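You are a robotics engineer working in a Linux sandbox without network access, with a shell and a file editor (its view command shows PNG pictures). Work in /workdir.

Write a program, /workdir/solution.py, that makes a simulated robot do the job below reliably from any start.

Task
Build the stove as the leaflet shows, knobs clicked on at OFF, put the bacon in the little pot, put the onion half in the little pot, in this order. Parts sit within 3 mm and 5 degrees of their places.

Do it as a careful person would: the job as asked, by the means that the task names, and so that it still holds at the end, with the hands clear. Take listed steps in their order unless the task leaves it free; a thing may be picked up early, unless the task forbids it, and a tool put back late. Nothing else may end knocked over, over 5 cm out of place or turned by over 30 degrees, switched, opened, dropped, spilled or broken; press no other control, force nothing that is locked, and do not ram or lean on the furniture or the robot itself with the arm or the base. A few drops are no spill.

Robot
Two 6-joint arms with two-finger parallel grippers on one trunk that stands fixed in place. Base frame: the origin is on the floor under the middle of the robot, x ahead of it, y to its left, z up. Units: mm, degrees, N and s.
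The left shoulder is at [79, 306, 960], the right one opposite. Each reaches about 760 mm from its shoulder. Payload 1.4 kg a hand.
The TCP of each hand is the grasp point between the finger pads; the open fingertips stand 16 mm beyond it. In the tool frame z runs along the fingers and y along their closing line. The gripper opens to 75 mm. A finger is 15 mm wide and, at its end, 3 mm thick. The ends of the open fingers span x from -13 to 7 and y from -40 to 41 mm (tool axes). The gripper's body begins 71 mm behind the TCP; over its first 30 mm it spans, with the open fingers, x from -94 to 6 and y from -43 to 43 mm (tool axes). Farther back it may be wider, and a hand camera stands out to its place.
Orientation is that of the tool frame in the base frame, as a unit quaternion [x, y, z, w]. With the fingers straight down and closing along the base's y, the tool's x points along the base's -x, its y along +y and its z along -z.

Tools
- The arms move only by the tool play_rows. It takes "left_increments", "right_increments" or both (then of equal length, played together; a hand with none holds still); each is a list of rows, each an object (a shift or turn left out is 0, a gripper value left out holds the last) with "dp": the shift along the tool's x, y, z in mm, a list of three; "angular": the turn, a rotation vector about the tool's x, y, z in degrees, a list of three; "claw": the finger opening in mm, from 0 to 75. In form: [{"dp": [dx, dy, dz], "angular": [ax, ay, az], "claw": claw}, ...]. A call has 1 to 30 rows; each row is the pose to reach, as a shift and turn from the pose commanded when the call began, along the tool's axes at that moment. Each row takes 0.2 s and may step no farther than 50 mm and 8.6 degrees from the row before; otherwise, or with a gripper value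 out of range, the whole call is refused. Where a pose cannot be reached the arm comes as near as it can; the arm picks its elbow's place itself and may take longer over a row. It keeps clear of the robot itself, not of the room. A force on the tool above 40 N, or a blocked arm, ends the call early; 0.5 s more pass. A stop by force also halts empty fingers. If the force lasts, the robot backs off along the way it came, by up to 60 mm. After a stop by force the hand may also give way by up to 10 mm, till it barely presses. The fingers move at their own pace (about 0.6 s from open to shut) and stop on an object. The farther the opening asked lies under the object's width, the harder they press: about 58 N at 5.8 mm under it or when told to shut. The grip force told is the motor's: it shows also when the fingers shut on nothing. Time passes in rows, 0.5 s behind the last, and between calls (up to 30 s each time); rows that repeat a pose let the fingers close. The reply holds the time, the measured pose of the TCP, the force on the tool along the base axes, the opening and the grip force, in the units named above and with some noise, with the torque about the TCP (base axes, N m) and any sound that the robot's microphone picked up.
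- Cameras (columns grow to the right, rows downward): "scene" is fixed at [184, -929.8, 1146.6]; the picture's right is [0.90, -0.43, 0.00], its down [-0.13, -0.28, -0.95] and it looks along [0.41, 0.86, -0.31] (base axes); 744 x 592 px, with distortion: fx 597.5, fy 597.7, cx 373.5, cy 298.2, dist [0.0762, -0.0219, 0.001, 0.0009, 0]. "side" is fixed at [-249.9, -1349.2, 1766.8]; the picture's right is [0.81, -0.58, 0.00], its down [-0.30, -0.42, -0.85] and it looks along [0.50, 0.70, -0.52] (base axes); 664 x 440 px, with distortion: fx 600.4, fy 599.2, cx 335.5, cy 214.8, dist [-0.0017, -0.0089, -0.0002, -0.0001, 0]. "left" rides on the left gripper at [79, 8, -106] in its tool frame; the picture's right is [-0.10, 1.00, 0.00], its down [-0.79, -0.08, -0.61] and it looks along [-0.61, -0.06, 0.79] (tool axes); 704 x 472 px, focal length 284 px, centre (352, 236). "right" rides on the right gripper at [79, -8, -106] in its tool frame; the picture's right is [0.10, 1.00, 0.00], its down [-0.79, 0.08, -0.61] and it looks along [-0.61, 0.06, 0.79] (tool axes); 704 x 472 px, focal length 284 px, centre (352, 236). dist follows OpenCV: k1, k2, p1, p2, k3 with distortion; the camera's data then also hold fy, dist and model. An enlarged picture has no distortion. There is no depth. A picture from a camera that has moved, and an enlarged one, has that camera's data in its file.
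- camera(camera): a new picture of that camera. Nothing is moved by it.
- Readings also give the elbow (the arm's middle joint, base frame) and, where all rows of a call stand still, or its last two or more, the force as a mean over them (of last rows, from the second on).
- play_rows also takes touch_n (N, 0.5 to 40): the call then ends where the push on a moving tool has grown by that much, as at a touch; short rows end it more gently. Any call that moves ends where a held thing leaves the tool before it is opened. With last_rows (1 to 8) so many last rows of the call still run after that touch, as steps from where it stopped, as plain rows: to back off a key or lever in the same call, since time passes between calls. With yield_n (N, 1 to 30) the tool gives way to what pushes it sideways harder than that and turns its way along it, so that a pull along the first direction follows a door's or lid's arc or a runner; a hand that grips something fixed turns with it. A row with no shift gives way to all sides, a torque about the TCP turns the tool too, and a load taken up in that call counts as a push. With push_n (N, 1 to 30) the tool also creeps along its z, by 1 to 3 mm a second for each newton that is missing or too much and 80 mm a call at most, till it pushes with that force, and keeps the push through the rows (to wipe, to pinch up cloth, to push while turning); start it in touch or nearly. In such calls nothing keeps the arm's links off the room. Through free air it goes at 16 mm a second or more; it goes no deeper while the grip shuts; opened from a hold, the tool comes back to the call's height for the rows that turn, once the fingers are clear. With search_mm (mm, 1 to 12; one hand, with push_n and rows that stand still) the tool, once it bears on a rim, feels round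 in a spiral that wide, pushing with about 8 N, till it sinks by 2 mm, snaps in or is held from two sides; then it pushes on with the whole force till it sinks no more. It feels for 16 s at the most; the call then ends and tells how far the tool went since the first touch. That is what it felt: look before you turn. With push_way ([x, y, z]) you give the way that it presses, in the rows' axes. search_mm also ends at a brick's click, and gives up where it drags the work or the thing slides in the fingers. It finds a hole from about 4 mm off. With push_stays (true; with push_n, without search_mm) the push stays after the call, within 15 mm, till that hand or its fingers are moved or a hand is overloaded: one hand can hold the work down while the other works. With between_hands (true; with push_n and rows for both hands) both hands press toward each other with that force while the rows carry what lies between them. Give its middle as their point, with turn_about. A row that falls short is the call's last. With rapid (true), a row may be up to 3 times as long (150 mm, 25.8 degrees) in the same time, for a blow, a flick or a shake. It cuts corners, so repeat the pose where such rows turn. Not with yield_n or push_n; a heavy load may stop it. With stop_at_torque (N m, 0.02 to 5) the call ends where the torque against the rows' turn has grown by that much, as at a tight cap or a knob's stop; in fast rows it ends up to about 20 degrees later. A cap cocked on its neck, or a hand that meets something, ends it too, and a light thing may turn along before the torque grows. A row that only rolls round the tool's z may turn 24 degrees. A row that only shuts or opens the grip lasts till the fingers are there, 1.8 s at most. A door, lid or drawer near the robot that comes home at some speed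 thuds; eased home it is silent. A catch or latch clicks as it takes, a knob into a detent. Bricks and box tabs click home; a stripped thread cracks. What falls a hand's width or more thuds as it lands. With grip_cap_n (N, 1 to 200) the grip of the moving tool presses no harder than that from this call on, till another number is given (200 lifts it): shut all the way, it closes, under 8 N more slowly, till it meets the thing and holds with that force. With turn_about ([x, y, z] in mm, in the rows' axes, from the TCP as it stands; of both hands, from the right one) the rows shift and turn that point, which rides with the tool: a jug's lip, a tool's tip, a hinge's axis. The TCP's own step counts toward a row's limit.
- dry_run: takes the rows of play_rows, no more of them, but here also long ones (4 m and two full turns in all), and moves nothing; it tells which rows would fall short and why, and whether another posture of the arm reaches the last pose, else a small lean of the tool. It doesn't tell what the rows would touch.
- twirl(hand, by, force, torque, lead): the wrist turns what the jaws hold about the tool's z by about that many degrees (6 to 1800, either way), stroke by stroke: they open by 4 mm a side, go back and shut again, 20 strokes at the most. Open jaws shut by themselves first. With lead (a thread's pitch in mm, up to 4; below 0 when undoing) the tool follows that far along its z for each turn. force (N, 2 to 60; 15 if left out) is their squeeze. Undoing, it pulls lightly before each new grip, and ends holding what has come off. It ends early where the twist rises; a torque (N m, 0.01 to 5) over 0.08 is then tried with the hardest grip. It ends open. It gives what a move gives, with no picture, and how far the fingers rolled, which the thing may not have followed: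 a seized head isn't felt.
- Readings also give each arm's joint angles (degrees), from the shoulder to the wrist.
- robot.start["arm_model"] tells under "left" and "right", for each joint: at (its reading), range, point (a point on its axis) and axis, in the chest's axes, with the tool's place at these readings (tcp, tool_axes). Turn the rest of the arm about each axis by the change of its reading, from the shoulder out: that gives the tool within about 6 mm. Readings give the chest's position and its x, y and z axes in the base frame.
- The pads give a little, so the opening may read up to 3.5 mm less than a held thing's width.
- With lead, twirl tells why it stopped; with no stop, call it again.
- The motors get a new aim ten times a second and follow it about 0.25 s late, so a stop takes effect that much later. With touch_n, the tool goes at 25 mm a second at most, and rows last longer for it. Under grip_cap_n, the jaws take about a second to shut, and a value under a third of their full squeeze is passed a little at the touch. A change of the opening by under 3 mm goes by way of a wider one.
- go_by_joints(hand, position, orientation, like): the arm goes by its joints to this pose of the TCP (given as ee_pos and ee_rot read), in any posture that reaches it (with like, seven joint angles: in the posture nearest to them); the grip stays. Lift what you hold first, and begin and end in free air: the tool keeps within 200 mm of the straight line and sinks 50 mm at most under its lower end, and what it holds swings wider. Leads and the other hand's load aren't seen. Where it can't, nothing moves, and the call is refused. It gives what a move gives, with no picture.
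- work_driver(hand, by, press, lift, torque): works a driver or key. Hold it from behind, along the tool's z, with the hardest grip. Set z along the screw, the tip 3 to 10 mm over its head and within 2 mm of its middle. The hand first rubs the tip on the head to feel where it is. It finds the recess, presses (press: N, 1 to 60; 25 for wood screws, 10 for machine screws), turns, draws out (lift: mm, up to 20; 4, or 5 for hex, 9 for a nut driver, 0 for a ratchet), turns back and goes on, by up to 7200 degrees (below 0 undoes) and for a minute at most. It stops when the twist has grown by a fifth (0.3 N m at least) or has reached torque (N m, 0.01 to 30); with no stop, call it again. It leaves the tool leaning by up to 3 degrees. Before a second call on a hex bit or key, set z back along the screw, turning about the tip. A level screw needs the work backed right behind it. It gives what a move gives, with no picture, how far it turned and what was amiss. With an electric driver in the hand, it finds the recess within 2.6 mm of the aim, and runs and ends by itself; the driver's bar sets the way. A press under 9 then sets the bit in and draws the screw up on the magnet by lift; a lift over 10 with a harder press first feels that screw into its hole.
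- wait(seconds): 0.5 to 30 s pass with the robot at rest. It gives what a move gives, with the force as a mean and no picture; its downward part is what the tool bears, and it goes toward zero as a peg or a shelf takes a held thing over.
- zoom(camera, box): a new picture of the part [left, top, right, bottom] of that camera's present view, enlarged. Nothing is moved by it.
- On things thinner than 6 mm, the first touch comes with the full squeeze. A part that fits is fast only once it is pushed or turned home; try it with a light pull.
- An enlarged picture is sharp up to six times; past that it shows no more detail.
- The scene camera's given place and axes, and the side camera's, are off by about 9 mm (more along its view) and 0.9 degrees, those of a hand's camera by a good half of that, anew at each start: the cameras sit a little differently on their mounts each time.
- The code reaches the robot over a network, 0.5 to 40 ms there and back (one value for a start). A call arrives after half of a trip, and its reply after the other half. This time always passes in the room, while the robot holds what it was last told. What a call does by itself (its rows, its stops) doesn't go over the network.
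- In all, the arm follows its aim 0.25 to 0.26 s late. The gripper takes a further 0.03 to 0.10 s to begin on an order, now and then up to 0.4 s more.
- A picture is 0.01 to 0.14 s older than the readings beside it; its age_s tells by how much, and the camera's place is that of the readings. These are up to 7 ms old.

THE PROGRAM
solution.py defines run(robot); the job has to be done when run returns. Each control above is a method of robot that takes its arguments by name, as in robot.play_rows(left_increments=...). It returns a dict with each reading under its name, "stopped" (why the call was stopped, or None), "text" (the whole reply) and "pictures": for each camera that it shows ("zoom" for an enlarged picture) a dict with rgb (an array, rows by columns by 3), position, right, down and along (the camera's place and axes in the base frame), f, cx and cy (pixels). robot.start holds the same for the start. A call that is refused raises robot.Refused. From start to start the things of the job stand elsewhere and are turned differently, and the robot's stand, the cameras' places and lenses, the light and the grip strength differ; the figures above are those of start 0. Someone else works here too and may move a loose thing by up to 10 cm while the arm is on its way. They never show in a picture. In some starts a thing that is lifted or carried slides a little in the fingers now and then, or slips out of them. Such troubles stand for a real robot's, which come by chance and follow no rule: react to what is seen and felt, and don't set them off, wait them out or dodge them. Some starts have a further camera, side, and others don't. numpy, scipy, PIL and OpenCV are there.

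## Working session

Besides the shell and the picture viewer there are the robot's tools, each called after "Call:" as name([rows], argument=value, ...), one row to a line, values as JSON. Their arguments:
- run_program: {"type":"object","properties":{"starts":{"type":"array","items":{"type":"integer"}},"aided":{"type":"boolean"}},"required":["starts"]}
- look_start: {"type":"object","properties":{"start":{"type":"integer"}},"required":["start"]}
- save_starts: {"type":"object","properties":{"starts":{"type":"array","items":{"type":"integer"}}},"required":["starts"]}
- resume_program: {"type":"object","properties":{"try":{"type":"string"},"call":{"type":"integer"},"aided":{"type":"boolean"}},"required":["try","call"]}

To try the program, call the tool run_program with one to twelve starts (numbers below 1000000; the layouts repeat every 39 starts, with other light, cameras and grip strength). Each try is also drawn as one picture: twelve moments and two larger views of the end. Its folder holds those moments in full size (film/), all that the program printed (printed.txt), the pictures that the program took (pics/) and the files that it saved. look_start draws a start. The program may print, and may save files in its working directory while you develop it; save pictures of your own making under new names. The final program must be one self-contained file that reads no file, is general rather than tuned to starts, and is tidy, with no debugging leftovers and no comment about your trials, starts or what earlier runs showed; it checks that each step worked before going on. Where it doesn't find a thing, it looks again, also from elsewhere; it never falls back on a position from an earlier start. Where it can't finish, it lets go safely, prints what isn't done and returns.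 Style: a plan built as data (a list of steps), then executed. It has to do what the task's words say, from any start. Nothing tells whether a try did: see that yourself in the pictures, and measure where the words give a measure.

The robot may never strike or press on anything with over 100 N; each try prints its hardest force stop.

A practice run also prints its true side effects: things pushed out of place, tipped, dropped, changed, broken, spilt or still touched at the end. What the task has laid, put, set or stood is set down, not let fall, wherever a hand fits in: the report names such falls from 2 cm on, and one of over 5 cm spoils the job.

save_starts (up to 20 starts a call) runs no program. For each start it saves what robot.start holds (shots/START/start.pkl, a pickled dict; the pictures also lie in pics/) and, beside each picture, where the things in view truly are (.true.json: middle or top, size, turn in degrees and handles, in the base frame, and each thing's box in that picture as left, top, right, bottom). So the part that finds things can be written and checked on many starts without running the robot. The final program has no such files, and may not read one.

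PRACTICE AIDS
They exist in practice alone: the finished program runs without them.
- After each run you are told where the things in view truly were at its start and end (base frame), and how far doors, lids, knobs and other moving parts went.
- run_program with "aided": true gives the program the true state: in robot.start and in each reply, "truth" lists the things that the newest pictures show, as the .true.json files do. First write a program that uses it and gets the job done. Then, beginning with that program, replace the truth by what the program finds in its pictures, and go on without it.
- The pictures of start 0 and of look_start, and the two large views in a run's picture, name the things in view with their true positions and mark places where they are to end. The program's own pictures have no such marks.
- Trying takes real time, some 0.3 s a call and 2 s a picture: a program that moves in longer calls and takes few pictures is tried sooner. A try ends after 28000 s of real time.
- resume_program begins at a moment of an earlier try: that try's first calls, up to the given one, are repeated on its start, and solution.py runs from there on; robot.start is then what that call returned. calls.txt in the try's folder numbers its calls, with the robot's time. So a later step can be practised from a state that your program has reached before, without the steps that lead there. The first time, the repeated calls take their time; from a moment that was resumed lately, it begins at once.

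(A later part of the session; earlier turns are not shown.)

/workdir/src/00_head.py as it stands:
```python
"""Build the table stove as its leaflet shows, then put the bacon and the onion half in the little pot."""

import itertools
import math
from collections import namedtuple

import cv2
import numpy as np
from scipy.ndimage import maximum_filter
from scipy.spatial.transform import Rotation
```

```bash
cd /workdir && wc -l src/* dev/* tools/* && cat src/00_head.py src/10_geometry.py src/20_shapes_core.py src/25_things.py
```

```text
     12 src/00_head.py
     90 src/10_geometry.py
    133 src/20_shapes_core.py
    164 src/25_things.py
    185 src/30_vision_core.py
     70 src/35_colours.py
     73 src/40_kinematics.py
     61 src/45_gripper.py
    264 src/50_arm.py
    123 src/55_scene.py
    105 src/60_seeing.py
     94 src/70_planning.py
    286 src/80_actions.py
     35 src/90_run.py
      0 dev/__pycache__
    157 dev/armerr.pkl
     38 dev/ba.py
     31 dev/debug.py
     38 dev/exp.py
      0 dev/finger.pkl
     43 dev/kin.py
     35 dev/load.py
      1 dev/par1.pkl
      0 dev/par2.pkl
     76 dev/shapes0.py
     14 dev/t2.py
     14 dev/t_arm.py
     36 dev/t_ba.py
     24 dev/t_ba2.py
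     12 dev/t_bac.py
     20 dev/t_band.py
      9 dev/t_board.py
     42 dev/t_col.py
      8 dev/t_col2.py
     31 dev/t_find.py
     24 dev/t_fing.py
     12 dev/t_fit.py
     33 dev/t_plan.py
     35 dev/t_reg.py
     47 dev/t_reg2.py
      8 dev/t_show.py
     21 dev/x_fine.py
     25 dev/x_survey.py
      7 tools/build.py
     11 tools/lay.py
     14 tools/mont.py
     19 tools/plot.py
   2580 totalwc: dev/__pycache__: Is a directory
```

```bash
cd /workdir && cat src/30_vision_core.py src/35_colours.py src/40_kinematics.py src/45_gripper.py
```

```text
# ---------------------------------------------------------------- fitting shapes to pictures

class View:
    """A picture with its camera. frame is the camera's pose: x right, y down, z along the view."""

    def __init__(self, picture, frame=None, blind=None):
        self.rgb = np.ascontiguousarray(picture["rgb"])
        self.f, self.centre = picture["f"], np.array([picture["cx"], picture["cy"]])
        if picture.get("dist") is not None:
            lens = np.array([[self.f, 0, picture["cx"]], [0, picture.get("fy", self.f), picture["cy"]], [0, 0, 1]])
            ideal = np.array([[self.f, 0, picture["cx"]], [0, self.f, picture["cy"]], [0, 0, 1]])
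            self.rgb = cv2.undistort(self.rgb, lens, np.asarray(picture["dist"], float), None, ideal)
        self.frame = camera_frame(picture) if frame is None else frame
        self.size = np.array(self.rgb.shape[1::-1])
        self.blind = np.zeros(self.rgb.shape[:2], np.uint8) if blind is None else blind
        self.tones = np.log(self.rgb.astype(np.float32) + 14) @ TONE_AXES
        self.blurred, self.colours = {}, None

    def pixels(self, points):
        """Pixels of points that are given in the camera's own axes."""
        return points[..., :2] / np.maximum(points[..., 2:], 1.0) * self.f + self.centre - HALF_PIXEL

    def project(self, points):
        return self.pixels(carry(inverse(self.frame), points))

    def rays(self, pixels):
        flat = (np.asarray(pixels, float) - self.centre + HALF_PIXEL) / self.f
        return np.concatenate([flat, np.ones_like(flat[..., :1])], -1) @ self.frame[:3, :3].T

    def on_level(self, pixels, height):
        rays = self.rays(pixels)
        return self.frame[:3, 3] + rays * (height - self.frame[2, 3]) / np.minimum(rays[..., 2:], -1e-3)

    def shows(self, pixels, margin=2):
        inside = ((pixels >= margin) & (pixels <= self.size - 1 - margin)).all(-1)
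        whole = np.clip(np.round(pixels), 0, self.size - 1).astype(int)
        return inside & (self.blind[whole[..., 1], whole[..., 0]] == 0)

    def smooth(self, sigma):
        sigma = round(2 * sigma) / 2
        if sigma not in self.blurred:
            self.blurred[sigma] = cv2.GaussianBlur(self.tones, (0, 0), max(sigma, 0.5))
        return self.blurred[sigma]

    def contour(self, bodies, others=()):
        """The visible edges of bodies, a list of (shape, pose), in the base frame."""
        eye, rows = self.frame[:3, 3], []
        for i, (shape, frame) in enumerate(bodies):
            part = shape.contour(carry(inverse(frame), eye))
            part[:, :9] = (part[:, :9].reshape(-1, 3) @ frame[:3, :3].T).reshape(-1, 9)
            part[:, :3] += frame[:3, 3]
            local = carry(inverse(self.frame), part[:, :3])
            part = part[(local[:, 2] > 20) & self.shows(self.pixels(local))]
            for other, place in [*bodies[:i], *bodies[i + 1:], *others]:
                back = inverse(place)
                part = part[~other.hides(carry(back, part[:, :3]), carry(back, eye))]
            rows.append(part)
        return np.vstack(rows)

    def edge_geometry(self, rows):
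        """For contour rows: pixels, unit normals there, and pixels along the normal for each mm of shift."""
        local = carry(inverse(self.frame), rows[:, :3])
        sheet = np.cross(local, rows[:, 3:6] @ self.frame[:3, :3])
        sheet /= np.maximum(np.linalg.norm(sheet[:, :2], axis=1, keepdims=True), 1e-9)
        rate = (sheet * self.f / local[:, 2:]) @ self.frame[:3, :3].T
        flip = np.where((rate * rows[:, 6:9]).sum(1, keepdims=True) < 0, -1.0, 1.0)
        return self.pixels(local), sheet[:, :2] * flip, rate * flip

    def edge_strength(self, pixels, normals, step, count):
        """How much the picture changes across the normals, at count steps to either side."""
        line = pixels[:, None] + normals[:, None] * step * np.arange(-count - 1, count + 2)[:, None]
        aside = normals[:, None, ::-1] * [1, -1] * step * 1.5
        image = self.smooth(0.7 * step)
        samples = [cv2.remap(image, (line + k * aside).astype(np.float32), None, cv2.INTER_LINEAR,
                             borderMode=cv2.BORDER_REPLICATE) for k in (-1, 0, 1)]
        mean = sum(samples) / 3
        across = np.linalg.norm(mean[:, 2:] - mean[:, :-2], axis=2)
        along = np.linalg.norm(samples[2] - samples[0], axis=2)[:, 1:-1] / 1.5
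        return np.maximum(across - along, 0) * self.shows(line[:, 1:-1], 1)

    def edge_peaks(self, pixels, normals, step, count):
        """Offsets (px) of the edges near each sample, and how far each is to be believed (0 to 1)."""
        g = self.edge_strength(pixels, normals, step, count + 2)
        left, mid, right = g[:, 1:-3], g[:, 2:-2], g[:, 3:-1]
        peak = (mid > left) & (mid >= right) & (left > 0) & (right > 0)
        fine = np.clip(0.5 * (left - right) / np.minimum(left - 2 * mid + right, -1e-6), -0.5, 0.5)
        sharp = np.maximum(mid - 0.6 * np.minimum(g[:, :-4], g[:, 4:]), 0)
        belief = peak * sharp ** 2 / (sharp ** 2 + FAINT_EDGE ** 2) * (0.6 + 0.4 * np.minimum(sharp / 0.4, 1))
        return (np.arange(-count, count + 1) + fine) * step, belief


TONE_AXES = np.array([[0.58, 1.2, 0.7], [0.58, 0.0, -1.4], [0.58, -1.2, 0.7]], np.float32)
FAINT_EDGE = 0.045
HALF_PIXEL = 0.5


def camera_frame(picture):
    axes = np.array([picture["right"], picture["down"], picture["along"]]).T
    return pose(Rotation.from_matrix(axes).as_matrix(), picture["position"])


def spread(mm, degrees):
    """Covariance of a step from its standard deviations (numbers, or one for each axis)."""
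    return np.diag(np.r_[np.broadcast_to(mm, 3), np.broadcast_to(degrees, 3)] ** 2.0)


Fit = namedtuple("Fit", "frame score count covariance")


def refine(views, bodies, frame, prior, others=(), reach=3.0, start=None):
    """Move a group of bodies, given as (shape, pose in the group), from frame onto the edges in the views.

    prior is the covariance of the step from frame; reach (mm) is how far off the edges may lie.
    """
    current = frame if start is None else start
    stiffness = np.linalg.inv(prior)
    widths = [reach * 0.5 ** k for k in range(8) if reach * 0.5 ** k > 0.3] + [0.25]
    for width in widths:
        placed = [(shape, current @ inner) for shape, inner in bodies]
        found = []
        for view in views:
            rows = view.contour(placed, others)
            if len(rows) < 8:
                continue
            pixels, normals, rate = view.edge_geometry(rows)
            scale = np.median(np.linalg.norm(rate, axis=1))
            sigma = max(width * scale, 0.7)
            step = max(1.0, min(sigma / 2, 0.5 * scale))
            offsets, belief = view.edge_peaks(pixels, normals, step, int(3 * sigma / step) + 2)
            jacobian = np.c_[rate, np.radians(np.cross(rows[:, :3] - current[:3, 3], rate))]
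            found.append((jacobian / sigma, offsets / sigma, belief, rows[:, 9]))
        if not found:
            return Fit(frame, 0.0, 0, prior)
        gone, step = difference(current, frame), np.zeros(6)
        for _ in range(6):
            normal, pull, matched = stiffness.copy(), -stiffness @ gone, 0.0
            for jacobian, offsets, belief, weights in found:
                near = belief * np.exp(-0.5 * (offsets - (jacobian @ step)[:, None]) ** 2)
                total = near.sum(1)
                trust = weights * total / (total + 0.25) * SAMPLE_WORTH
                normal += (jacobian.T * trust) @ jacobian
                pull += jacobian.T @ (trust * (near * offsets).sum(1) / (total + 1e-9))
                matched += weights @ near.max(1)
            step = np.linalg.solve(normal, pull)
        current = nudged(current, step)
    count = sum(weights.sum() for *_, weights in found)
    return Fit(current, matched / count, count, np.linalg.inv(normal))


SAMPLE_WORTH = 0.5


def slide(view, bodies, frames, reach, others=(), grain=1.0, keep=3):
    """Try each of the frames at all shifts across the view within reach (mm); give the best as (score, frame)."""
    middle = carry(inverse(view.frame), frames[0][:3, 3])
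    scale = view.f / max(middle[2], 40.0)
    cell = max(1.0, grain * scale)
    size = np.round(view.size / cell).astype(int)
    small = cv2.GaussianBlur(cv2.resize(view.tones, tuple(size), interpolation=cv2.INTER_AREA), (0, 0), 0.6)
    gx, gy = (cv2.Sobel(small, cv2.CV_32F, *d, scale=0.25) for d in ((1, 0), (0, 1)))
    xx, yy, xy = (gx * gx).sum(2), (gy * gy).sum(2), (gx * gy).sum(2)
    seen = cv2.resize((view.blind == 0).astype(np.float32), tuple(size), interpolation=cv2.INTER_AREA) > 0.99
    field = np.dstack([xx - yy, 2 * xy]) * (seen / (xx + yy + 0.15 ** 2))[..., None]
    far = int(reach * scale / cell) + 1
    field = cv2.copyMakeBorder(field.astype(np.float32), far, far, far, far, cv2.BORDER_CONSTANT)
    windows = np.lib.stride_tricks.sliding_window_view(field, (2 * far + 1, 2 * far + 1), (0, 1))
    grid = np.mgrid[-far:far + 1, -far:far + 1]
    penalty = 0.06 * (grid ** 2).sum(0) / far ** 2
    results = []
    for frame in frames:
        rows = view.contour([(shape, frame @ inner) for shape, inner in bodies], others)
        if len(rows) < 8:
            continue
        pixels, normals, _ = view.edge_geometry(rows)
        col, row = np.clip((pixels + 0.5) * size / view.size, 0, size - 1).astype(int).T
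        wanted = np.c_[normals[:, 0] ** 2 - normals[:, 1] ** 2, 2 * normals[:, 0] * normals[:, 1]] * rows[:, 9:]
        scores = np.tensordot(wanted.astype(np.float32), windows[row, col], 2) / (rows[:, 9].sum() + 10) - penalty
        tops = np.argwhere(scores >= cv2.dilate(scores, np.ones((5, 5))))
        for top in sorted(tops, key=lambda t: -scores[tuple(t)])[:keep]:
            local = carry(inverse(view.frame), frame[:3, 3])
            moved = local + np.r_[(top[::-1] - far) * cell * local[2] / view.f, 0]
            results.append((scores[tuple(top)], pose(frame[:3, :3], carry(view.frame, moved))))
    return sorted(results, key=lambda result: -result[0])[:keep]


# ---------------------------------------------------------------- telling things by their colours

# Tones (brightness, warmth, pinkness) less those of the wood round about, with their spreads.
COLOURS = {
    "board": ((0.1, -0.02, -0.014), (0.35, 0.11, 0.018)),
    "table": ((-0.1, 0.02, 0.014), (0.35, 0.11, 0.018)),
    "black": ((-1.25, -0.45, 0.065), (0.4, 0.12, 0.03)),
    "grey": ((-0.1, -0.4, 0.045), (0.35, 0.1, 0.03)),
    "white": ((0.8, -0.42, 0.04), (0.3, 0.1, 0.035)),
    "cream": ((0.2, -0.2, -0.03), (0.4, 0.08, 0.025)),
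    "brass": ((-0.45, 0.52, -0.22), (0.45, 0.2, 0.07)),
    "red": ((-0.6, 0.2, 0.25), (0.45, 0.2, 0.09)),
    "brown": ((-1.0, -0.2, 0.125), (0.35, 0.11, 0.03)),
}
PLAIN_WOOD, WOOD_SPREAD = np.float32([8.5, 0.5, -0.09]), np.float32([0.7, 0.085, 0.035])


def colour_maps(view):
    """For each colour, how surely each pixel has it, whatever the light and the camera's cast."""
    if view.colours is None:
        tones = view.smooth(1)
        small, wood = tones[::8, ::8], PLAIN_WOOD.copy()
        wood[1] = np.clip(np.percentile(small[..., 1], 88), 0.35, 0.75)
        for _ in range(3):
            share = np.exp(-0.5 * (((small - wood) / WOOD_SPREAD) ** 2).sum(2, keepdims=True)) + 1e-9
            wood = (small * share).sum((0, 1)) / share.sum()
        near = cv2.GaussianBlur(np.dstack([small * share, share]), (0, 0), view.f / 45) + 0.02 * np.r_[wood, 1]
        tones = tones - cv2.resize((near[..., :3] / near[..., 3:]).astype(np.float32), tuple(view.size))
        odds = {name: (1 + (((tones - np.float32(mean)) / np.float32(width)) ** 2).sum(2) / 8) ** -6
                for name, (mean, width) in COLOURS.items()}
        total = sum(odds.values()) + 0.002
        view.colours = {name: value / total for name, value in odds.items()}
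    return view.colours


def colour_match(views, probes, origins, yaws):
    """How well the views bear out a thing, from 0 to 1, by yaw and by the rows and columns of its origins.

    probes lists (points, colours); colours that begin with "not" are to be absent.
    """
    match = np.ones((len(yaws), *origins.shape[:2]))
    for points, colours in probes:
        sums = np.zeros((*match.shape, 2))
        for view in views:
            free = np.float32(view.blind == 0)
            share = sum(colour_maps(view)[name] for name in colours.split() if name != "not")
            image = np.dstack([free * (1 - share if colours.startswith("not") else share), free])
            local = carry(inverse(view.frame), origins).astype(np.float32)[:, :, None]
            nearness = np.minimum((300 / np.linalg.norm(local, axis=3)) ** 3, 1.5)
            for total, yaw in zip(sums, yaws):
                pixels = view.pixels(local + np.float32(points @ rot_z(yaw).T @ view.frame[:3, :3]))
                samples = cv2.remap(image, np.float32(pixels).reshape(len(origins), -1, 2), None, cv2.INTER_NEAREST)
                total += samples.reshape(pixels.shape).mean(2) * nearness
        match *= (sums[..., 0] + 0.003) / (sums[..., 1] + 0.03)
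    return match


def floor_grid(low, high, step):
    """Points of a grid between two corners, as rows by columns by (x, y)."""
    return np.dstack(np.meshgrid(*[np.arange(a, b, step) for a, b in zip(low, high)], indexing="ij"))


def likely_places(views, probes, origins, yaws, keep):
    """The best few (match, pose) for a thing, from a grid of origins (rows by columns by 3) and some turns."""
    matches = colour_match(views, probes, origins, yaws)
    tops = np.argwhere(matches >= maximum_filter(matches, (3, 7, 7), mode=("wrap", "nearest", "nearest")))
    tops = tops[np.argsort(-matches[tuple(tops.T)])[:keep]]
    return [(matches[k, i, j], pose(rot_z(yaws[k]), origins[i, j])) for k, i, j in tops]


# ---------------------------------------------------------------- the arm's geometry

SIDES = {"left": 1, "right": -1}
SHOULDER = np.array([60.0, 300.0, 960.0])
SHOULDER_LINK, UPPER_ARM, FOREARM, WRIST_LINK, FOREARM_BEND = 20.0, 264.0, 252.24, 74.0, 103.76
WRIST_TO_TCP = np.array([44.0, 0.0, 166.3])
STRETCHED = FOREARM_BEND - 90
LOWEST = np.array([-145.0, -85.0, STRETCHED + 10, -85.0, 6.0, -115.0])
HIGHEST = np.array([170.0, 115.0, 165.0, 85.0, 174.0, 115.0])


def shoulder(side):
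    return SHOULDER * [1, side, 1]


def chain(side, joints):
    """The tool's pose, and a point on each joint's axis with that axis."""
    swing = rot_z(-side * joints[0])
    points = [shoulder(side), shoulder(side) + swing[:, 0] * SHOULDER_LINK]
    points.append(points[1] + swing @ rot_y(joints[1])[:, 2] * UPPER_ARM)
    points.append(points[2] + swing @ rot_y(joints[1] + joints[2] - FOREARM_BEND)[:, 0] * FOREARM)
    pitched = swing @ rot_y(joints[1] + joints[2] + joints[3])
    points += [points[3] + pitched[:, 2] * WRIST_LINK] * 2
    rotation = pitched @ rot_x(-side * (joints[4] - 90)) @ rot_z(-side * joints[5])
    axes = [-side * UP, *[swing[:, 1]] * 3, -side * pitched[:, 0], -side * rotation[:, 2]]
    return pose(rotation, points[4] + rotation @ WRIST_TO_TCP), np.array(points), np.array(axes)


def forward(side, joints):
    return chain(side, joints)[0]


def jacobian(side, joints, point):
    """How a point that rides with the tool shifts and turns for each degree of each joint."""
    _, points, axes = chain(side, joints)
    return np.c_[np.radians(np.cross(axes, point - points)), axes].T


def backward(side, tools):
    """Joint angles for one tool pose or an array of them. Out of reach, the elbow comes out below STRETCHED."""
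    rotation = tools[..., :3, :3]
    wrist = tools[..., :3, 3] - rotation @ WRIST_TO_TCP - shoulder(side)
    swing = np.arctan2(wrist[..., 1], wrist[..., 0])
    cos, sin = np.cos(swing)[..., None], np.sin(swing)[..., None]
    out = cos * rotation[..., 0, :] + sin * rotation[..., 1, :]
    across = cos * rotation[..., 1, :] - sin * rotation[..., 0, :]
    pitch = np.arctan2(out[..., 2], rotation[..., 2, 2]) % (2 * math.pi)
    sway, roll = -np.arcsin(np.clip(across[..., 2], -1, 1)), np.arctan2(across[..., 0], across[..., 1])
    far = np.hypot(wrist[..., 0], wrist[..., 1]) - SHOULDER_LINK - WRIST_LINK * np.sin(pitch)
    high = wrist[..., 2] - WRIST_LINK * np.cos(pitch)
    bend = (far ** 2 + high ** 2 - UPPER_ARM ** 2 - FOREARM ** 2) / (2 * UPPER_ARM * FOREARM)
    elbow = np.arccos(np.clip(bend, -1, 1))
    lift = np.arctan2(far, high) - np.arctan2(FOREARM * np.sin(elbow), UPPER_ARM + FOREARM * np.cos(elbow))
    joints = np.degrees(np.stack([-side * swing, lift, elbow, pitch - lift - elbow, -side * sway, -side * roll], -1))
    joints[..., 2] -= 100 * np.maximum(bend - 1, 0)
    return joints + [0, 0, STRETCHED, -STRETCHED, 90, 0]


def spare_travel(joints):
    """Degrees left to the nearest joint limit; below zero where a pose cannot be reached."""
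    return np.minimum(joints - LOWEST, HIGHEST - joints).min(-1)


def weight_torques(side, joints, load=0.0):
    """Torques (N m) on the joints from the arm's own weight and from a load (N) at the TCP."""
    tool, points, axes = chain(side, joints)
    places = [points[1:3].mean(0), points[2:4].mean(0), points[3], points[4], carry(tool, [-44, 0, -120]), tool[:3, 3]]
    torques = np.zeros(6)
    for place, weight, last in zip(places, (11.8, 9.8, 3.9, 3.9, 8.8, load), (2, 3, 4, 5, 6, 6)):
        torques[:last] += (axes[:last] * np.cross(UP, place - points[:last])).sum(1) * weight / 1000
    return torques


# ---------------------------------------------------------------- the gripper

# A finger's corners in the tool frame, with y counted from its pad.
FINGER_FRONT = np.array([(6, 0, 14.1), (6, 2.6, 14.1), (5.6, 7.6, -11.9), (6.6, 23.5, -52.9)])
FINGER_BACK = np.array([(-6.8, 0, 14.1), (-43.5, 1.7, -28.2), (-95, 0, -53)])
OPEN = 75.0


def on_finger(points, width, side):
    return (np.asarray(points, float) + [0, width / 2, 0]) * [1, side, 1]


def finger_edges(width):
    """The edges of both fingers that the hand's camera sees."""
    shape, facing = Shape(1.5), (1, 0, -1)
    for side in (-1, 1):
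        corners = on_finger(np.vstack([FINGER_BACK[1::-1], FINGER_FRONT]), width, side)
        for i in range(5):
            shape.line(corners[i], corners[i + 1], facing, facing, spacing=0.7 if i == 2 else None)
    return shape


def gripper_mask(view, tool, width):
    """The pixels that the hand itself covers."""
    hulls = [[(x, y, z) for x, z in ((8, -61), (8, -100), (-95, -72), (-95, -100)) for y in (-62, 62)]]
    for side in (-1, 1):
        waist = [FINGER_FRONT[2], (6, 0, -12), (-30, 0, -12)]
        hulls.append(on_finger([*FINGER_FRONT[:2], FINGER_BACK[0], *waist], width, side))
        hulls.append(on_finger([*waist, FINGER_FRONT[3], (6, 0, -62), (6, 23, -72), *FINGER_BACK[1:], (-95, 0, -62)],
                               width, side))
    mask = np.ones(view.rgb.shape[:2], np.uint8)
    for hull in hulls:
        pixels = np.clip(view.project(carry(tool, hull)), -20000, 20000).astype(np.int32)
        cv2.fillConvexPoly(mask, cv2.convexHull(pixels), 0)
    return (cv2.distanceTransform(mask, cv2.DIST_L2, 3) < view.f / 90 + 1).astype(np.uint8)


def camera_mount(picture, nominal, width):
    """The camera's true pose in the tool frame, from where the open fingers show in its picture."""
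    view, fingers = View(picture, nominal), [(finger_edges(width), HOME)]
    depths = [pose(None, nominal[:3, 2] * depth) for depth in range(-12, 13, 3)]
    fits = [refine([view], fingers, HOME, spread(5, 0.4), reach=1.5, start=frame)
            for _, frame in slide(view, fingers, depths, 14, grain=0.5, keep=4)]
    best = max(fits, key=lambda fit: fit.score)
    return best.score, inverse(best.frame) @ nominal


def hand_points(width):
    """Rows of point (tool frame) and padding that stand for the hand with its camera."""
    rows = []
    for side, z in itertools.product((-1, 1), range(16, -56, -4)):
        thickness = np.interp(-z, -FINGER_FRONT[1:, 2], FINGER_FRONT[1:, 1]) + 0.4
        back = np.interp(-z, (-16, 28, 53), FINGER_BACK[:, 0])
        section = [(6, thickness, z), (back, 1.5, z), (back / 2 + 3, thickness / 2 + 1, z)] + [(6, 0, z)] * (z % 12 == 4)
        rows += [(*point, 0.0) for point in on_finger(section, width, side)]
    rows += [(x, y, -66, 6) for x in (2, -44, -90) for y in range(-56, 57, 16)]
    rows += [(x, 0, -113, 12) for x in (20, 40, 60)]
    rows += [(87 + x, y, -111 + z, 6) for x, z in ((-16, -2), (16, 2), (2, -16), (-2, 16)) for y in (-19, 0, 19)]
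    return np.array(rows + [(-44, 0, z, 40) for z in (-110, -166, -240)] + [(-95, 0, -180, 45)])
```

```bash
cd /workdir && cat src/50_arm.py src/55_scene.py src/60_seeing.py
```

```text
# ---------------------------------------------------------------- where the arms truly are

class Calibration:
    """A Kalman filter for the stove's place and for all that the motors' readings leave out.

    Each arm has 24 numbers: joint offsets, its footing, its tool's fitting, and offsets that hold for the
    present posture alone. Every sight of the stove corrects them, and the stove's top defines the level.
    """

    LASTING = [1, 1, 1, 3.5, 2.8, 2.8] + [6, 5, 2, 0.3, 1.0, 0.3] + [0.5, 0.5, 0.5, 0.2, 0.2, 0.15]
    PASSING = np.array([0.07, 0.06, 0.06, 0.1, 0.1, 0.09])
    STOVE_DOUBT = np.array([100.0, 100.0, 10.0, 20.0])

    def __init__(self):
        self.state = np.zeros(52)
        self.covariance = np.diag(np.r_[self.STOVE_DOUBT, np.tile(np.r_[self.LASTING, self.PASSING], 2)] ** 2)

    @staticmethod
    def share(side):
        return slice(4, 28) if side > 0 else slice(28, 52)

    def errors(self, side):
        return self.state[self.share(side)].reshape(4, 6)

    @property
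    def stove(self):
        return pose(rot_z(self.state[3]), self.state[:3])

    def put_stove(self, frame):
        """Forget where the stove stood and start from this pose."""
        self.state[:4] = *frame[:3, 3], yaw_of(frame)
        self.covariance[:4] = self.covariance[:, :4] = 0
        self.covariance[:4, :4] = np.diag(self.STOVE_DOUBT ** 2)

    def moved(self, side, travel):
        kept = 0.95 * math.exp(-travel / 25)
        passing = slice(self.share(side).stop - 6, self.share(side).stop)
        self.state[passing] *= kept
        self.covariance[passing] *= kept
        self.covariance[:, passing] *= kept
        self.covariance[passing, passing] += (1 - kept ** 2) * np.diag(self.PASSING ** 2)

    def sensitivity(self, view):
        """How the stove's pose as the view places it, less its estimate, changes with each number."""
        arm, point = view.arm, self.state[:3]
        joints = view.angles + arm.offsets
        tool, by_joints = arm.pose_of(joints), jacobian(arm.side, joints, point)

        def rigid(origin, axes):
            return np.block([[axes, np.radians(np.cross(axes.T, point - origin).T)], [np.zeros((3, 3)), axes]])

        result = np.zeros((6, 52))
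        result[[0, 1, 2, 5], [0, 1, 2, 3]] = -1
        result[:, self.share(arm.side)] = np.hstack(
            [by_joints, rigid(shoulder(arm.side), np.eye(3)), rigid(tool[:3, 3], tool[:3, :3]), by_joints])
        return result

    def doubt(self, view):
        """Covariance of where the stove will show in the view."""
        rates = self.sensitivity(view)
        return rates @ self.covariance @ rates.T

    def absorb(self, view, fit):
        seen, before = inverse(view.frame) @ fit.frame, self.state.copy()
        for _ in range(3):
            miss, rates = difference(view.arm.place(view).frame @ seen, self.stove), self.sensitivity(view)
            gain = self.covariance @ rates.T @ np.linalg.inv(rates @ self.covariance @ rates.T + 4 * fit.covariance)
            self.state = before - gain @ (miss - rates @ (self.state - before))
        self.covariance -= gain @ rates @ self.covariance
        self.covariance = (self.covariance + self.covariance.T) / 2
        view.arm.place(view)


# ---------------------------------------------------------------- moving an arm

class Trouble(Exception):
    """A step did not go as planned; the arm has to draw back and look again."""


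class Arm:
    """One arm, steered joint by joint so that each joint's friction, play and sag can be made up for."""

    FRICTION, FRICTION_PER_TORQUE = np.array([0.3, 0.24, 0.33, 0.62, 0.67, 0.72]), np.array([0, 0.11, 0.09, 0.3, 0, 0])
    BIAS = np.array([0.0, -0.14, -0.14, -0.04, 0.0, 0.0])
    PLAY = np.array([0.17, 0.05, 0.01, 0.02, 0.08, 0.06])
    SAG = np.array([0.0, 0.06, 0.0, 0.72, 0.68, 0.0])
    GIVE = np.array([0.72, 0.72, 0.72, 1.4, 5.7, 5.7])
    LEAST_STEP = np.array([0.12, 0.35, 0.5, 0.4, 0.3, 0.4])

    def __init__(self, robot, hand, calibration):
        self.robot, self.hand, self.side, self.calibration = robot, hand, SIDES[hand], calibration
        self.load, self.slack, self.order = 0.0, np.zeros(6), None
        self.motors = backward(self.side, self.reading(robot.start))
        self.width = robot.start[hand + "_width"]
        picture = robot.start["pictures"][hand]
        self.nominal_mount = inverse(self.reading(robot.start)) @ camera_frame(picture)
        self.mount_score, self.mount = camera_mount(picture, self.nominal_mount, self.width)

    def reading(self, reply):
        return pose(Rotation.from_quat(reply[self.hand + "_ee_rot"]).as_matrix(), reply[self.hand + "_ee_pos"])

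    def turned_to(self, motors):
        self.slack = np.clip(self.slack - (motors - self.motors), -self.PLAY, self.PLAY)
        self.motors = motors

    @property
    def offsets(self):
        errors = self.calibration.errors(self.side)
        return errors[0] + errors[3]

    @property
    def angles(self):
        return self.motors + self.slack + self.SAG * weight_torques(self.side, self.motors, self.load)

    @property
    def joints(self):
        return self.angles + self.offsets

    @property
    def tool(self):
        return self.pose_of(self.joints)

    def ends(self):
        errors, foot = self.calibration.errors(self.side), pose(None, shoulder(self.side))
        return nudged(foot, errors[1]) @ inverse(foot), nudged(HOME, errors[2])

    def pose_of(self, joints):
        footing, fitting = self.ends()
        return footing @ forward(self.side, joints) @ fitting

    def joints_for(self, tools):
        footing, fitting = self.ends()
        return backward(self.side, inverse(footing) @ tools @ inverse(fitting))

    def spare(self, joints):
        return spare_travel(joints - self.offsets)

    def nearly(self, tool):
        """Joints for a pose, with the tool leant outward by as much as it takes to reach there."""
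        axis = np.cross(unit((tool[:3, 3] - shoulder(self.side)) * [1, 1, 0]), UP)
        tools = np.tile(tool, (300, 1, 1))
        tools[:, :3, :3] = Rotation.from_rotvec(np.outer(np.arange(300) / 10, axis), True).as_matrix() @ tool[:3, :3]
        joints = self.joints_for(tools) - self.offsets
        lacking = np.maximum(LOWEST[2] + 2 - joints[:, 2], 0) + np.maximum(joints[:, 3] - HIGHEST[3], 0)
        return np.clip(joints[np.argmin(lacking)], LOWEST, HIGHEST) + self.offsets

    def stance(self, azimuth, distance, height, tilt, twist):
        """Joints for a pose given from the shoulder, with angles counted away from the other arm."""
        place = shoulder(self.side) * [1, 1, 0] + rot_z(self.side * azimuth) @ [distance, 0, height]
        return self.nearly(pose(pointing(self.side * (azimuth + twist), tilt), place))

    def straight(self, tool, first, last, way=UP):
        """Joint waypoints on a line from a pose, from one distance along it to another."""
        distances = np.linspace(first, last, 2 + int(abs(last - first) / 15))
        return [self.nearly(shift(*way * distance) @ tool) for distance in distances]

    def aimed(self, point, target):
        """Joints that bring a point of the tool to a target by the shoulder and the wrist alone."""
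        joints, used = self.joints, [1, 3, 4]
        for _ in range(3):
            now = carry(self.pose_of(joints), point)
            joints[used] += np.linalg.solve(jacobian(self.side, joints, now)[:3, used], target - now)
        return joints

    def note(self, reply, tool=None):
        """Take in the readings of the pose and of the joints; tell how far the joints have moved."""
        tool, before = self.reading(reply) if tool is None else tool, self.motors
        motors = np.delete(reply[self.hand + "_joint angles"], 2)
        rates = jacobian(self.side, motors, tool[:3, 3])
        miss = difference(tool, forward(self.side, motors))
        self.turned_to(motors + np.linalg.solve(rates.T @ rates + np.eye(6), rates.T @ miss))
        self.width, self.reply = reply[self.hand + "_width"], reply
        return np.abs(self.motors - before).sum()

    def anchor(self, motors=None):
        """Give the arm an order in absolute terms, from which all later rows count."""
        motors = np.clip(self.motors if motors is None else motors, LOWEST, HIGHEST)
        tool = forward(self.side, motors)
        reply = self.robot.go_by_joints(
            hand=self.hand, position=tool[:3, 3].tolist(), like=np.insert(motors, 2, 0.0).tolist(),
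            orientation=Rotation.from_matrix(tool[:3, :3]).as_quat().tolist())
        self.calibration.moved(self.side, self.note(reply))
        self.order = self.motors if reply["stopped"] else motors

    def play(self, orders, claw=None, **options):
        """Play joint orders, one for each row, or more where a step is too long for a row."""
        steps = []
        for start, end in zip([self.order, *orders], orders):
            step = difference(forward(self.side, end), forward(self.side, start))
            count = max(1, math.ceil(max(length(step[:3]) / 48, length(step[3:]) / 8.3)))
            steps += [start + (end - start) * (k + 1) / count for k in range(count)]
        for chunk in np.array_split(steps, math.ceil(len(steps) / 24)):
            origin = inverse(forward(self.side, self.order))
            moves = [origin @ forward(self.side, order) for order in chunk]
            rows = [{"dp": move[:3, 3].tolist(), "angular": turn_of(move[:3, :3]).tolist()} for move in moves]
            if claw is not None:
                rows[0]["claw"] = float(claw)
            reply = self.robot.play_rows(**{self.hand + "_increments": rows}, **options)
            self.calibration.moved(self.side, self.note(reply))
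            self.order = self.motors if reply["stopped"] else chunk[-1]
            debug_play(self, reply)  #DBG
            if reply["stopped"]:
                raise Trouble(f"the {self.hand} arm was stopped: {reply['stopped']}")

    def follow(self, path, rest=1, push=0.0, **options):
        """Follow joint angles row by row, each joint ordered ahead by what its friction will take."""
        now, ways, orders = self.joints, np.zeros(6), []
        for joints in path:
            moving = (np.sign(joints - now) * ways > 0) | (np.abs(joints - now) > 0.4 * self.LEAST_STEP)
            ways, now = np.where(moving, np.sign(joints - now), ways), np.where(moving, joints, now)
            torques = weight_torques(self.side, now, self.load)
            motors = now - self.offsets - self.SAG * torques + np.where(ways, ways * self.PLAY, -self.slack)
            friction = self.FRICTION + self.FRICTION_PER_TORQUE * np.abs(torques)
            burden = weight_torques(self.side, now, self.load - push) - weight_torques(self.side, now)
            orders.append(motors + ways * friction + self.BIAS - self.GIVE * burden)
        self.play(orders + orders[-1:] * rest, **options)
        self.slack = np.where(ways, -ways * self.PLAY, self.slack)
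        self.calibration.moved(self.side, np.abs(np.diff(path, axis=0)).sum())
        debug_follow(self, motors, ways, path)  #DBG

    def timed(self, waypoints, pace):
        """Rows along joint waypoints at pace mm a row, starting and ending gently."""
        dense = np.vstack([np.linspace(a, b, 4, endpoint=False) for a, b in zip(waypoints, waypoints[1:])]
                          + [waypoints[-1]])
        tools = [forward(self.side, joints) for joints in dense]
        steps = [difference(a, b) for a, b in zip(tools[1:], tools)]
        rows = np.cumsum([0] + [max(length(step[:3]), 5.8 * length(step[3:]), 1e-6) / pace for step in steps])
        speeds = np.arange(math.ceil(rows[-1] + 1.5)) + 0.5
        speeds = np.minimum(np.minimum(speeds, speeds[::-1]) / 1.8, 1)
        marks = np.cumsum(speeds) / speeds.sum() * rows[-1]
        return list(np.stack([np.interp(marks, rows, column) for column in dense.T], 1))

    def glide(self, *legs, **options):
        """Move along legs, each given as (joint waypoints, pace)."""
        path = [self.joints]
        for waypoints, pace in legs:
            path += self.timed([path[-1], *waypoints], pace)
        self.follow(path[1:], **options)

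    def place(self, view):
        view.frame = self.pose_of(view.angles + self.offsets) @ self.mount
        return view

    def look(self, at=None, size=None):
        """A picture from the hand: all of its view, or size mm round a point."""
        if at is None:
            reply = self.robot.camera(camera=self.hand)
        else:
            lens = self.robot.start["pictures"][self.hand]
            whole = np.array(lens["rgb"].shape[1::-1])
            local = carry(inverse(self.tool @ self.mount), at)
            half = whole / 2 * np.clip(lens["f"] * size / max(local[2], 1.0) / whole[1], 1 / 6, 1)
            middle = np.clip(local[:2] / max(local[2], 1.0) * lens["f"] + whole / 2, half, whole - half)
            box = np.r_[middle - half, middle + half].round().astype(int).tolist()
            reply = self.robot.zoom(camera=self.hand, box=box)
        picture = reply["pictures"][self.hand if at is None else "zoom"]
        self.note(reply, camera_frame(picture) @ inverse(self.nominal_mount))
        view = View(picture)
        view.arm, view.angles = self, self.angles
        view.blind = gripper_mask(self.place(view), self.tool, self.width)
        debug_look(self, view, picture)  #DBG
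        return view


# ---------------------------------------------------------------- what stands where

ROBOT_BLOCKS = [Block(shift(30), 862, (125, 430), 10)] + [
    Block(pose(None, shoulder(side)), 100, radius=60) for side in SIDES.values()]
WORKTOP = 740.0
FAR = (3000.0, 3000.0)


class Thing:
    """A part: loose, with its pose in the base frame, or built in, with its pose on the stove."""

    def __init__(self, kind, frame):
        self.kind, self.frame = kind, frame


def beside(block, points):
    """How far points lie outside a block's outline, and how high above its top."""
    local = carry(inverse(block.frame), points)
    outside = np.abs(local[..., :2]) - block.half
    distance = np.linalg.norm(np.maximum(outside, 0), axis=-1) + np.minimum(outside.max(-1), 0) - block.radius
    return np.abs(distance) - block.wall if block.wall else distance, local[..., 2] - block.top


def placed(blocks, frame):
    return [block._replace(frame=frame @ block.frame) for block in blocks]


def gaps(blocks, tools, points, enough=30.0):
    """The gap between each block and points (with their padding) that ride with each of the tool poses."""
    world = points[:, :3] @ tools[:, :3, :3].transpose(0, 2, 1) + tools[:, None, :3, 3]
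    result = np.full((len(blocks), len(tools)), enough)
    x, y, z = world.transpose(2, 0, 1).astype(np.float32)
    margin = (points[:, 3] + enough).astype(np.float32)
    for row, block in zip(result, blocks):
        (a, b, c), (cx, cy, cz) = block.frame[:3, 2].tolist(), block.frame[:3, 3].tolist()
        size = math.hypot(*block.half) + block.radius + block.wall + margin + 40 * math.hypot(a, b)
        near = ((np.abs(x - cx) < size) & (np.abs(y - cy) < size)
                & (a * x + b * y + c * z < a * cx + b * cy + c * cz + block.top + margin))
        which, point = np.nonzero(near)
        np.minimum.at(row, which, np.maximum(*beside(block, world[which, point])) - points[point, 3])
    return result


class Scene:
    """All that the robot knows of the table."""

    def __init__(self, calibration):
        self.calibration, self.boards, self.loose, self.built = calibration, [], [], []

    @property
    def stove(self):
        return self.calibration.stove

    @property
    def table(self):
        return self.stove[2, 3] - STOVE_HEIGHT

    def things(self, without=None):
        """Kind and pose in the base frame of each part."""
        return ([(thing.kind, thing.frame) for thing in self.loose if thing is not without]
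                + [(thing.kind, self.stove @ thing.frame) for thing in self.built if thing is not without])

    def bodies(self, without=None):
        return [(kind.shape, frame) for kind, frame in self.things(without)]

    def extent(self):
        """Two corners of the part of the table that the stove and the boards take up."""
        corners = np.vstack([carry(self.stove, rectangle(*STOVE_HALF, 0))]
                            + [carry(board, rectangle(*BOARD_HALF, 0)) for board in self.boards])
        return corners.min(0)[:2], corners.max(0)[:2]

    def blocks(self, without=None):
        """All obstacles. The hand stays in front of the leaflet and the clutter, and near the boards."""
        low, high = self.extent()
        blocks = ROBOT_BLOCKS + placed(STOVE_BLOCKS, self.stove) + [
            Block(HOME, self.table, FAR),
            Block(pose(rot_y(-63), (high[0] + 25, 0, self.table)), 0, FAR),
            Block(pose(rot_x(90), (0, high[1] + 170, 0)), 0, FAR),
            Block(pose(rot_x(-90), (0, low[1] - 300, 0)), 0, FAR)]
        for board in self.boards:
            blocks += placed(BOARD_BLOCKS, board)
        for kind, frame in self.things(without):
            blocks += placed(kind.blocks, frame)
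        return blocks

    def ledges(self):
        return [block for board in self.boards for block in placed(BOARD_BLOCKS[:1], board)] + placed(
            STOVE_BLOCKS[:1], self.stove)

    def grounded(self, places):
        """Points on the surface at these places (x, y)."""
        points = np.concatenate([places, np.full_like(places[..., :1], self.table)], -1)
        for ledge in self.ledges():
            points[..., 2] = np.where(beside(ledge, points)[0] < 0, ledge.frame[2, 3] + ledge.top, points[..., 2])
        return points

    def rests(self, kind, place, yaw):
        """The poses in which a part may lie about there: flat, or leaning on a board's edge."""
        round_about = self.grounded(place[:2] + circle(10, 0)[:, :2])
        frames = [pose(rot_z(yaw), (*place[:2], level)) for level in np.unique(round_about[:, 2])]
        for ledge in self.ledges()[:-1]:
            distance, *steps = beside(ledge, np.r_[place[:2], 0] + np.eye(4, 3, -1)[:3])[0]
            if -8 < distance < kind.radius + 3:
                lean = math.asin(BOARD_HEIGHT / (kind.radius + max(distance, 2)))
                axis = np.cross(UP, unit(np.r_[np.array(steps) - distance, 0]))
                frames.append(pose(turn(axis * math.degrees(lean)) @ rot_z(yaw),
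                                   (*place[:2], self.table + kind.radius * math.sin(lean))))
        return frames

    def free_spots(self, thing):
        """Flat places between and on the boards where a part can be set down for a while."""
        low, high = self.extent()
        radius = thing.kind.radius
        spots = self.grounded(floor_grid(low + [radius - 35, radius], high - radius, 30).reshape(-1, 2))
        rim = self.grounded(spots[:, None, :2] + circle(radius + 6, 0)[:, :2])
        free = (np.ptp(rim[..., 2], axis=1) < 1) & (spots[:, 2] < self.table + 2 * BOARD_HEIGHT)
        for block in self.blocks(thing):
            distance, height = beside(block, spots)
            free &= (distance > radius + (14 if thing.kind is not POT else 26)) | (height > -1) | (
                (height > -BOARD_HEIGHT - 1) & (distance > radius + 6))
        return spots[free]


# ---------------------------------------------------------------- finding things in pictures

GOOD_FIT = 0.45


def best_fit(fits):
    return max(fits, key=lambda fit: fit.score, default=Fit(HOME, 0.0, 0, None))


def find_stove(view, others=()):
    """The best fit of the stove anywhere within reach."""
    places = floor_grid((250, -500), (800, 700), 16)
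    origins = np.dstack([places, np.full(places.shape[:2], WORKTOP + STOVE_HEIGHT)])
    fits, bodies = [], [(STOVE, HOME)]
    for _, frame in likely_places([view], STOVE_COLOURS, origins, range(0, 180, 12), 3):
        turned = [frame @ pose(rot_z(yaw + half)) for yaw in (-12, -6, 0, 6, 12) for half in (0, 180)]
        fits += [refine([view], bodies, start, spread(15, 4), others, reach=8)
                 for _, start in slide(view, bodies, turned, 50, others, grain=3, keep=3)]
    return best_fit(fit for fit in fits if fit.count > 100)


def fit_stove(scene, view, others=()):
    """The stove near where it is expected in the view."""
    doubt, bodies = np.sqrt(np.diag(scene.calibration.doubt(view))), [(STOVE, HOME)]
    prior = spread(np.minimum(3 * doubt[:3] + 1, 20), np.minimum(3 * doubt[3:] + 0.4, 5))
    others = [*scene.bodies(), *others]
    starts = slide(view, bodies, [scene.stove], min(45, 4 * doubt[:3].max() + 6), others, grain=2, keep=2)
    fits = [refine([view], bodies, scene.stove, prior, others, 6 if doubt[:3].max() > 3 else 3, start)
            for _, start in starts]
    return best_fit(fit for fit in fits if fit.count > 40)


def find_board(scene, views, side):
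    """The best fit of a board on that side of the stove."""
    middle = scene.stove[:2, 3] + [0, side * 390]
    places = floor_grid(middle - 200, middle + 200, 6)
    origins = np.dstack([places, np.full(places.shape[:2], scene.table)])
    prior, others = spread((15, 15, 0.5), (0.1, 0.1, 3)), [(STOVE, scene.stove)]
    return best_fit(refine(views, [(BOARD, HOME)], frame, prior, others, reach=8)
                    for _, frame in likely_places(views, BOARD_COLOURS, origins, (-6, 0, 6), 6))


def fit_part(scene, views, kind, frames, reach, others, keep=4):
    """The best fit of a part that rests as one of the frames does, within reach (mm) of there."""
    view, bodies, fits = views[0], [(kind.shape, HOME)], []
    eye = view.frame[:3, 3]
    for _, start in slide(view, bodies, frames, reach, others, grain=1.5, keep=keep):
        height = min(frames, key=lambda frame: np.abs(frame - start)[:3, :3].sum())[2, 3]
        place = eye + (start[:3, 3] - eye) * (height - eye[2]) / (start[2, 3] - eye[2])
        for rest in scene.rests(kind, place, yaw_of(start)):
            if abs(lean_of(rest) - lean_of(start)) < 16:
                place = eye + (start[:3, 3] - eye) * (rest[2, 3] - eye[2]) / (start[2, 3] - eye[2])
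                lean, slack = (6.0, 3.0) if lean_of(rest) > 1 else (0.6, 1.0)
                prior = spread((6, 6, slack), (lean, lean, 12 if kind.period else lean))
                fit = refine(views, bodies, pose(rest[:3, :3], place), prior, others, reach=2.5)
                fits.append(fit._replace(score=fit.score - 0.002 * lean))
    return best_fit(fits)


def fit_any_turn(scene, views, kind, place, reach, others):
    """The best fit of a part near a place, however it is turned."""
    yaws = range(0, kind.period, 15 if kind.radius < 40 else 8) or [0]
    frames = [rest for yaw in yaws for rest in scene.rests(kind, place, yaw)]
    fit = fit_part(scene, views, kind, frames, reach, others, keep=4 if kind.period else 2)
    if kind.period and fit.score > 0.2:
        frames = [fit.frame @ pose(rot_z(yaw)) for yaw in yaws]
        fit = best_fit([fit, fit_part(scene, views, kind, frames, 2, others)])
    return fit


def clearest_views(views, kind, place, others):
    """The few views that show most of a part at that place, the best first."""
    def worth(view):
        return len(view.contour([(kind.shape, pose(None, place))], others)) / length(view.frame[:3, 3] - place)

    ranked = sorted(((worth(view), view) for view in views), key=lambda pair: -pair[0])
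    return [view for value, view in ranked[:3] if value > 0.4 * ranked[0][0]]


def find_parts(scene, views, kinds, count):
    """Add up to count more parts of these kinds to the scene, where no known thing is; give the new ones."""
    low, high = scene.extent()
    origins = scene.grounded(floor_grid(low - [110, 230], high + [0, 170], 5))
    found, things = [], []
    for match, frame in likely_places(views, kinds[0].colours, origins, [0], 14):
        place = frame[:3, 3]
        if len(found) > count + 1 or match < 0.1 or overlaps(scene.things(), kinds[0], frame):
            continue
        others = [(STOVE, scene.stove)] + [body for body in scene.bodies() if length(body[1][:3, 3] - place) < 220]
        clear = clearest_views(views, kinds[0], place, others)
        for kind in kinds if clear else ():
            fit = fit_any_turn(scene, clear, kind, place, 14, others)
            found.append((fit.score + 0.2 * match, fit.score, Thing(kind, fit.frame)))
            debug_note("candidate", kind.name, place, match, fit.score, fit.frame[:3, 3], lean_of(fit.frame), yaw_of(fit.frame))  #DBG
    for _, score, thing in sorted(found, key=lambda entry: -entry[0]):
        if len(things) < count and score > 0.36 and not overlaps(scene.things(), thing.kind, thing.frame):
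            things.append(thing)
            scene.loose.append(thing)
    return things


def overlaps(things, kind, frame):
    return any(length((place[:3, 3] - frame[:3, 3])[:2]) < 0.75 * (other.radius + kind.radius) for other, place in things)
```

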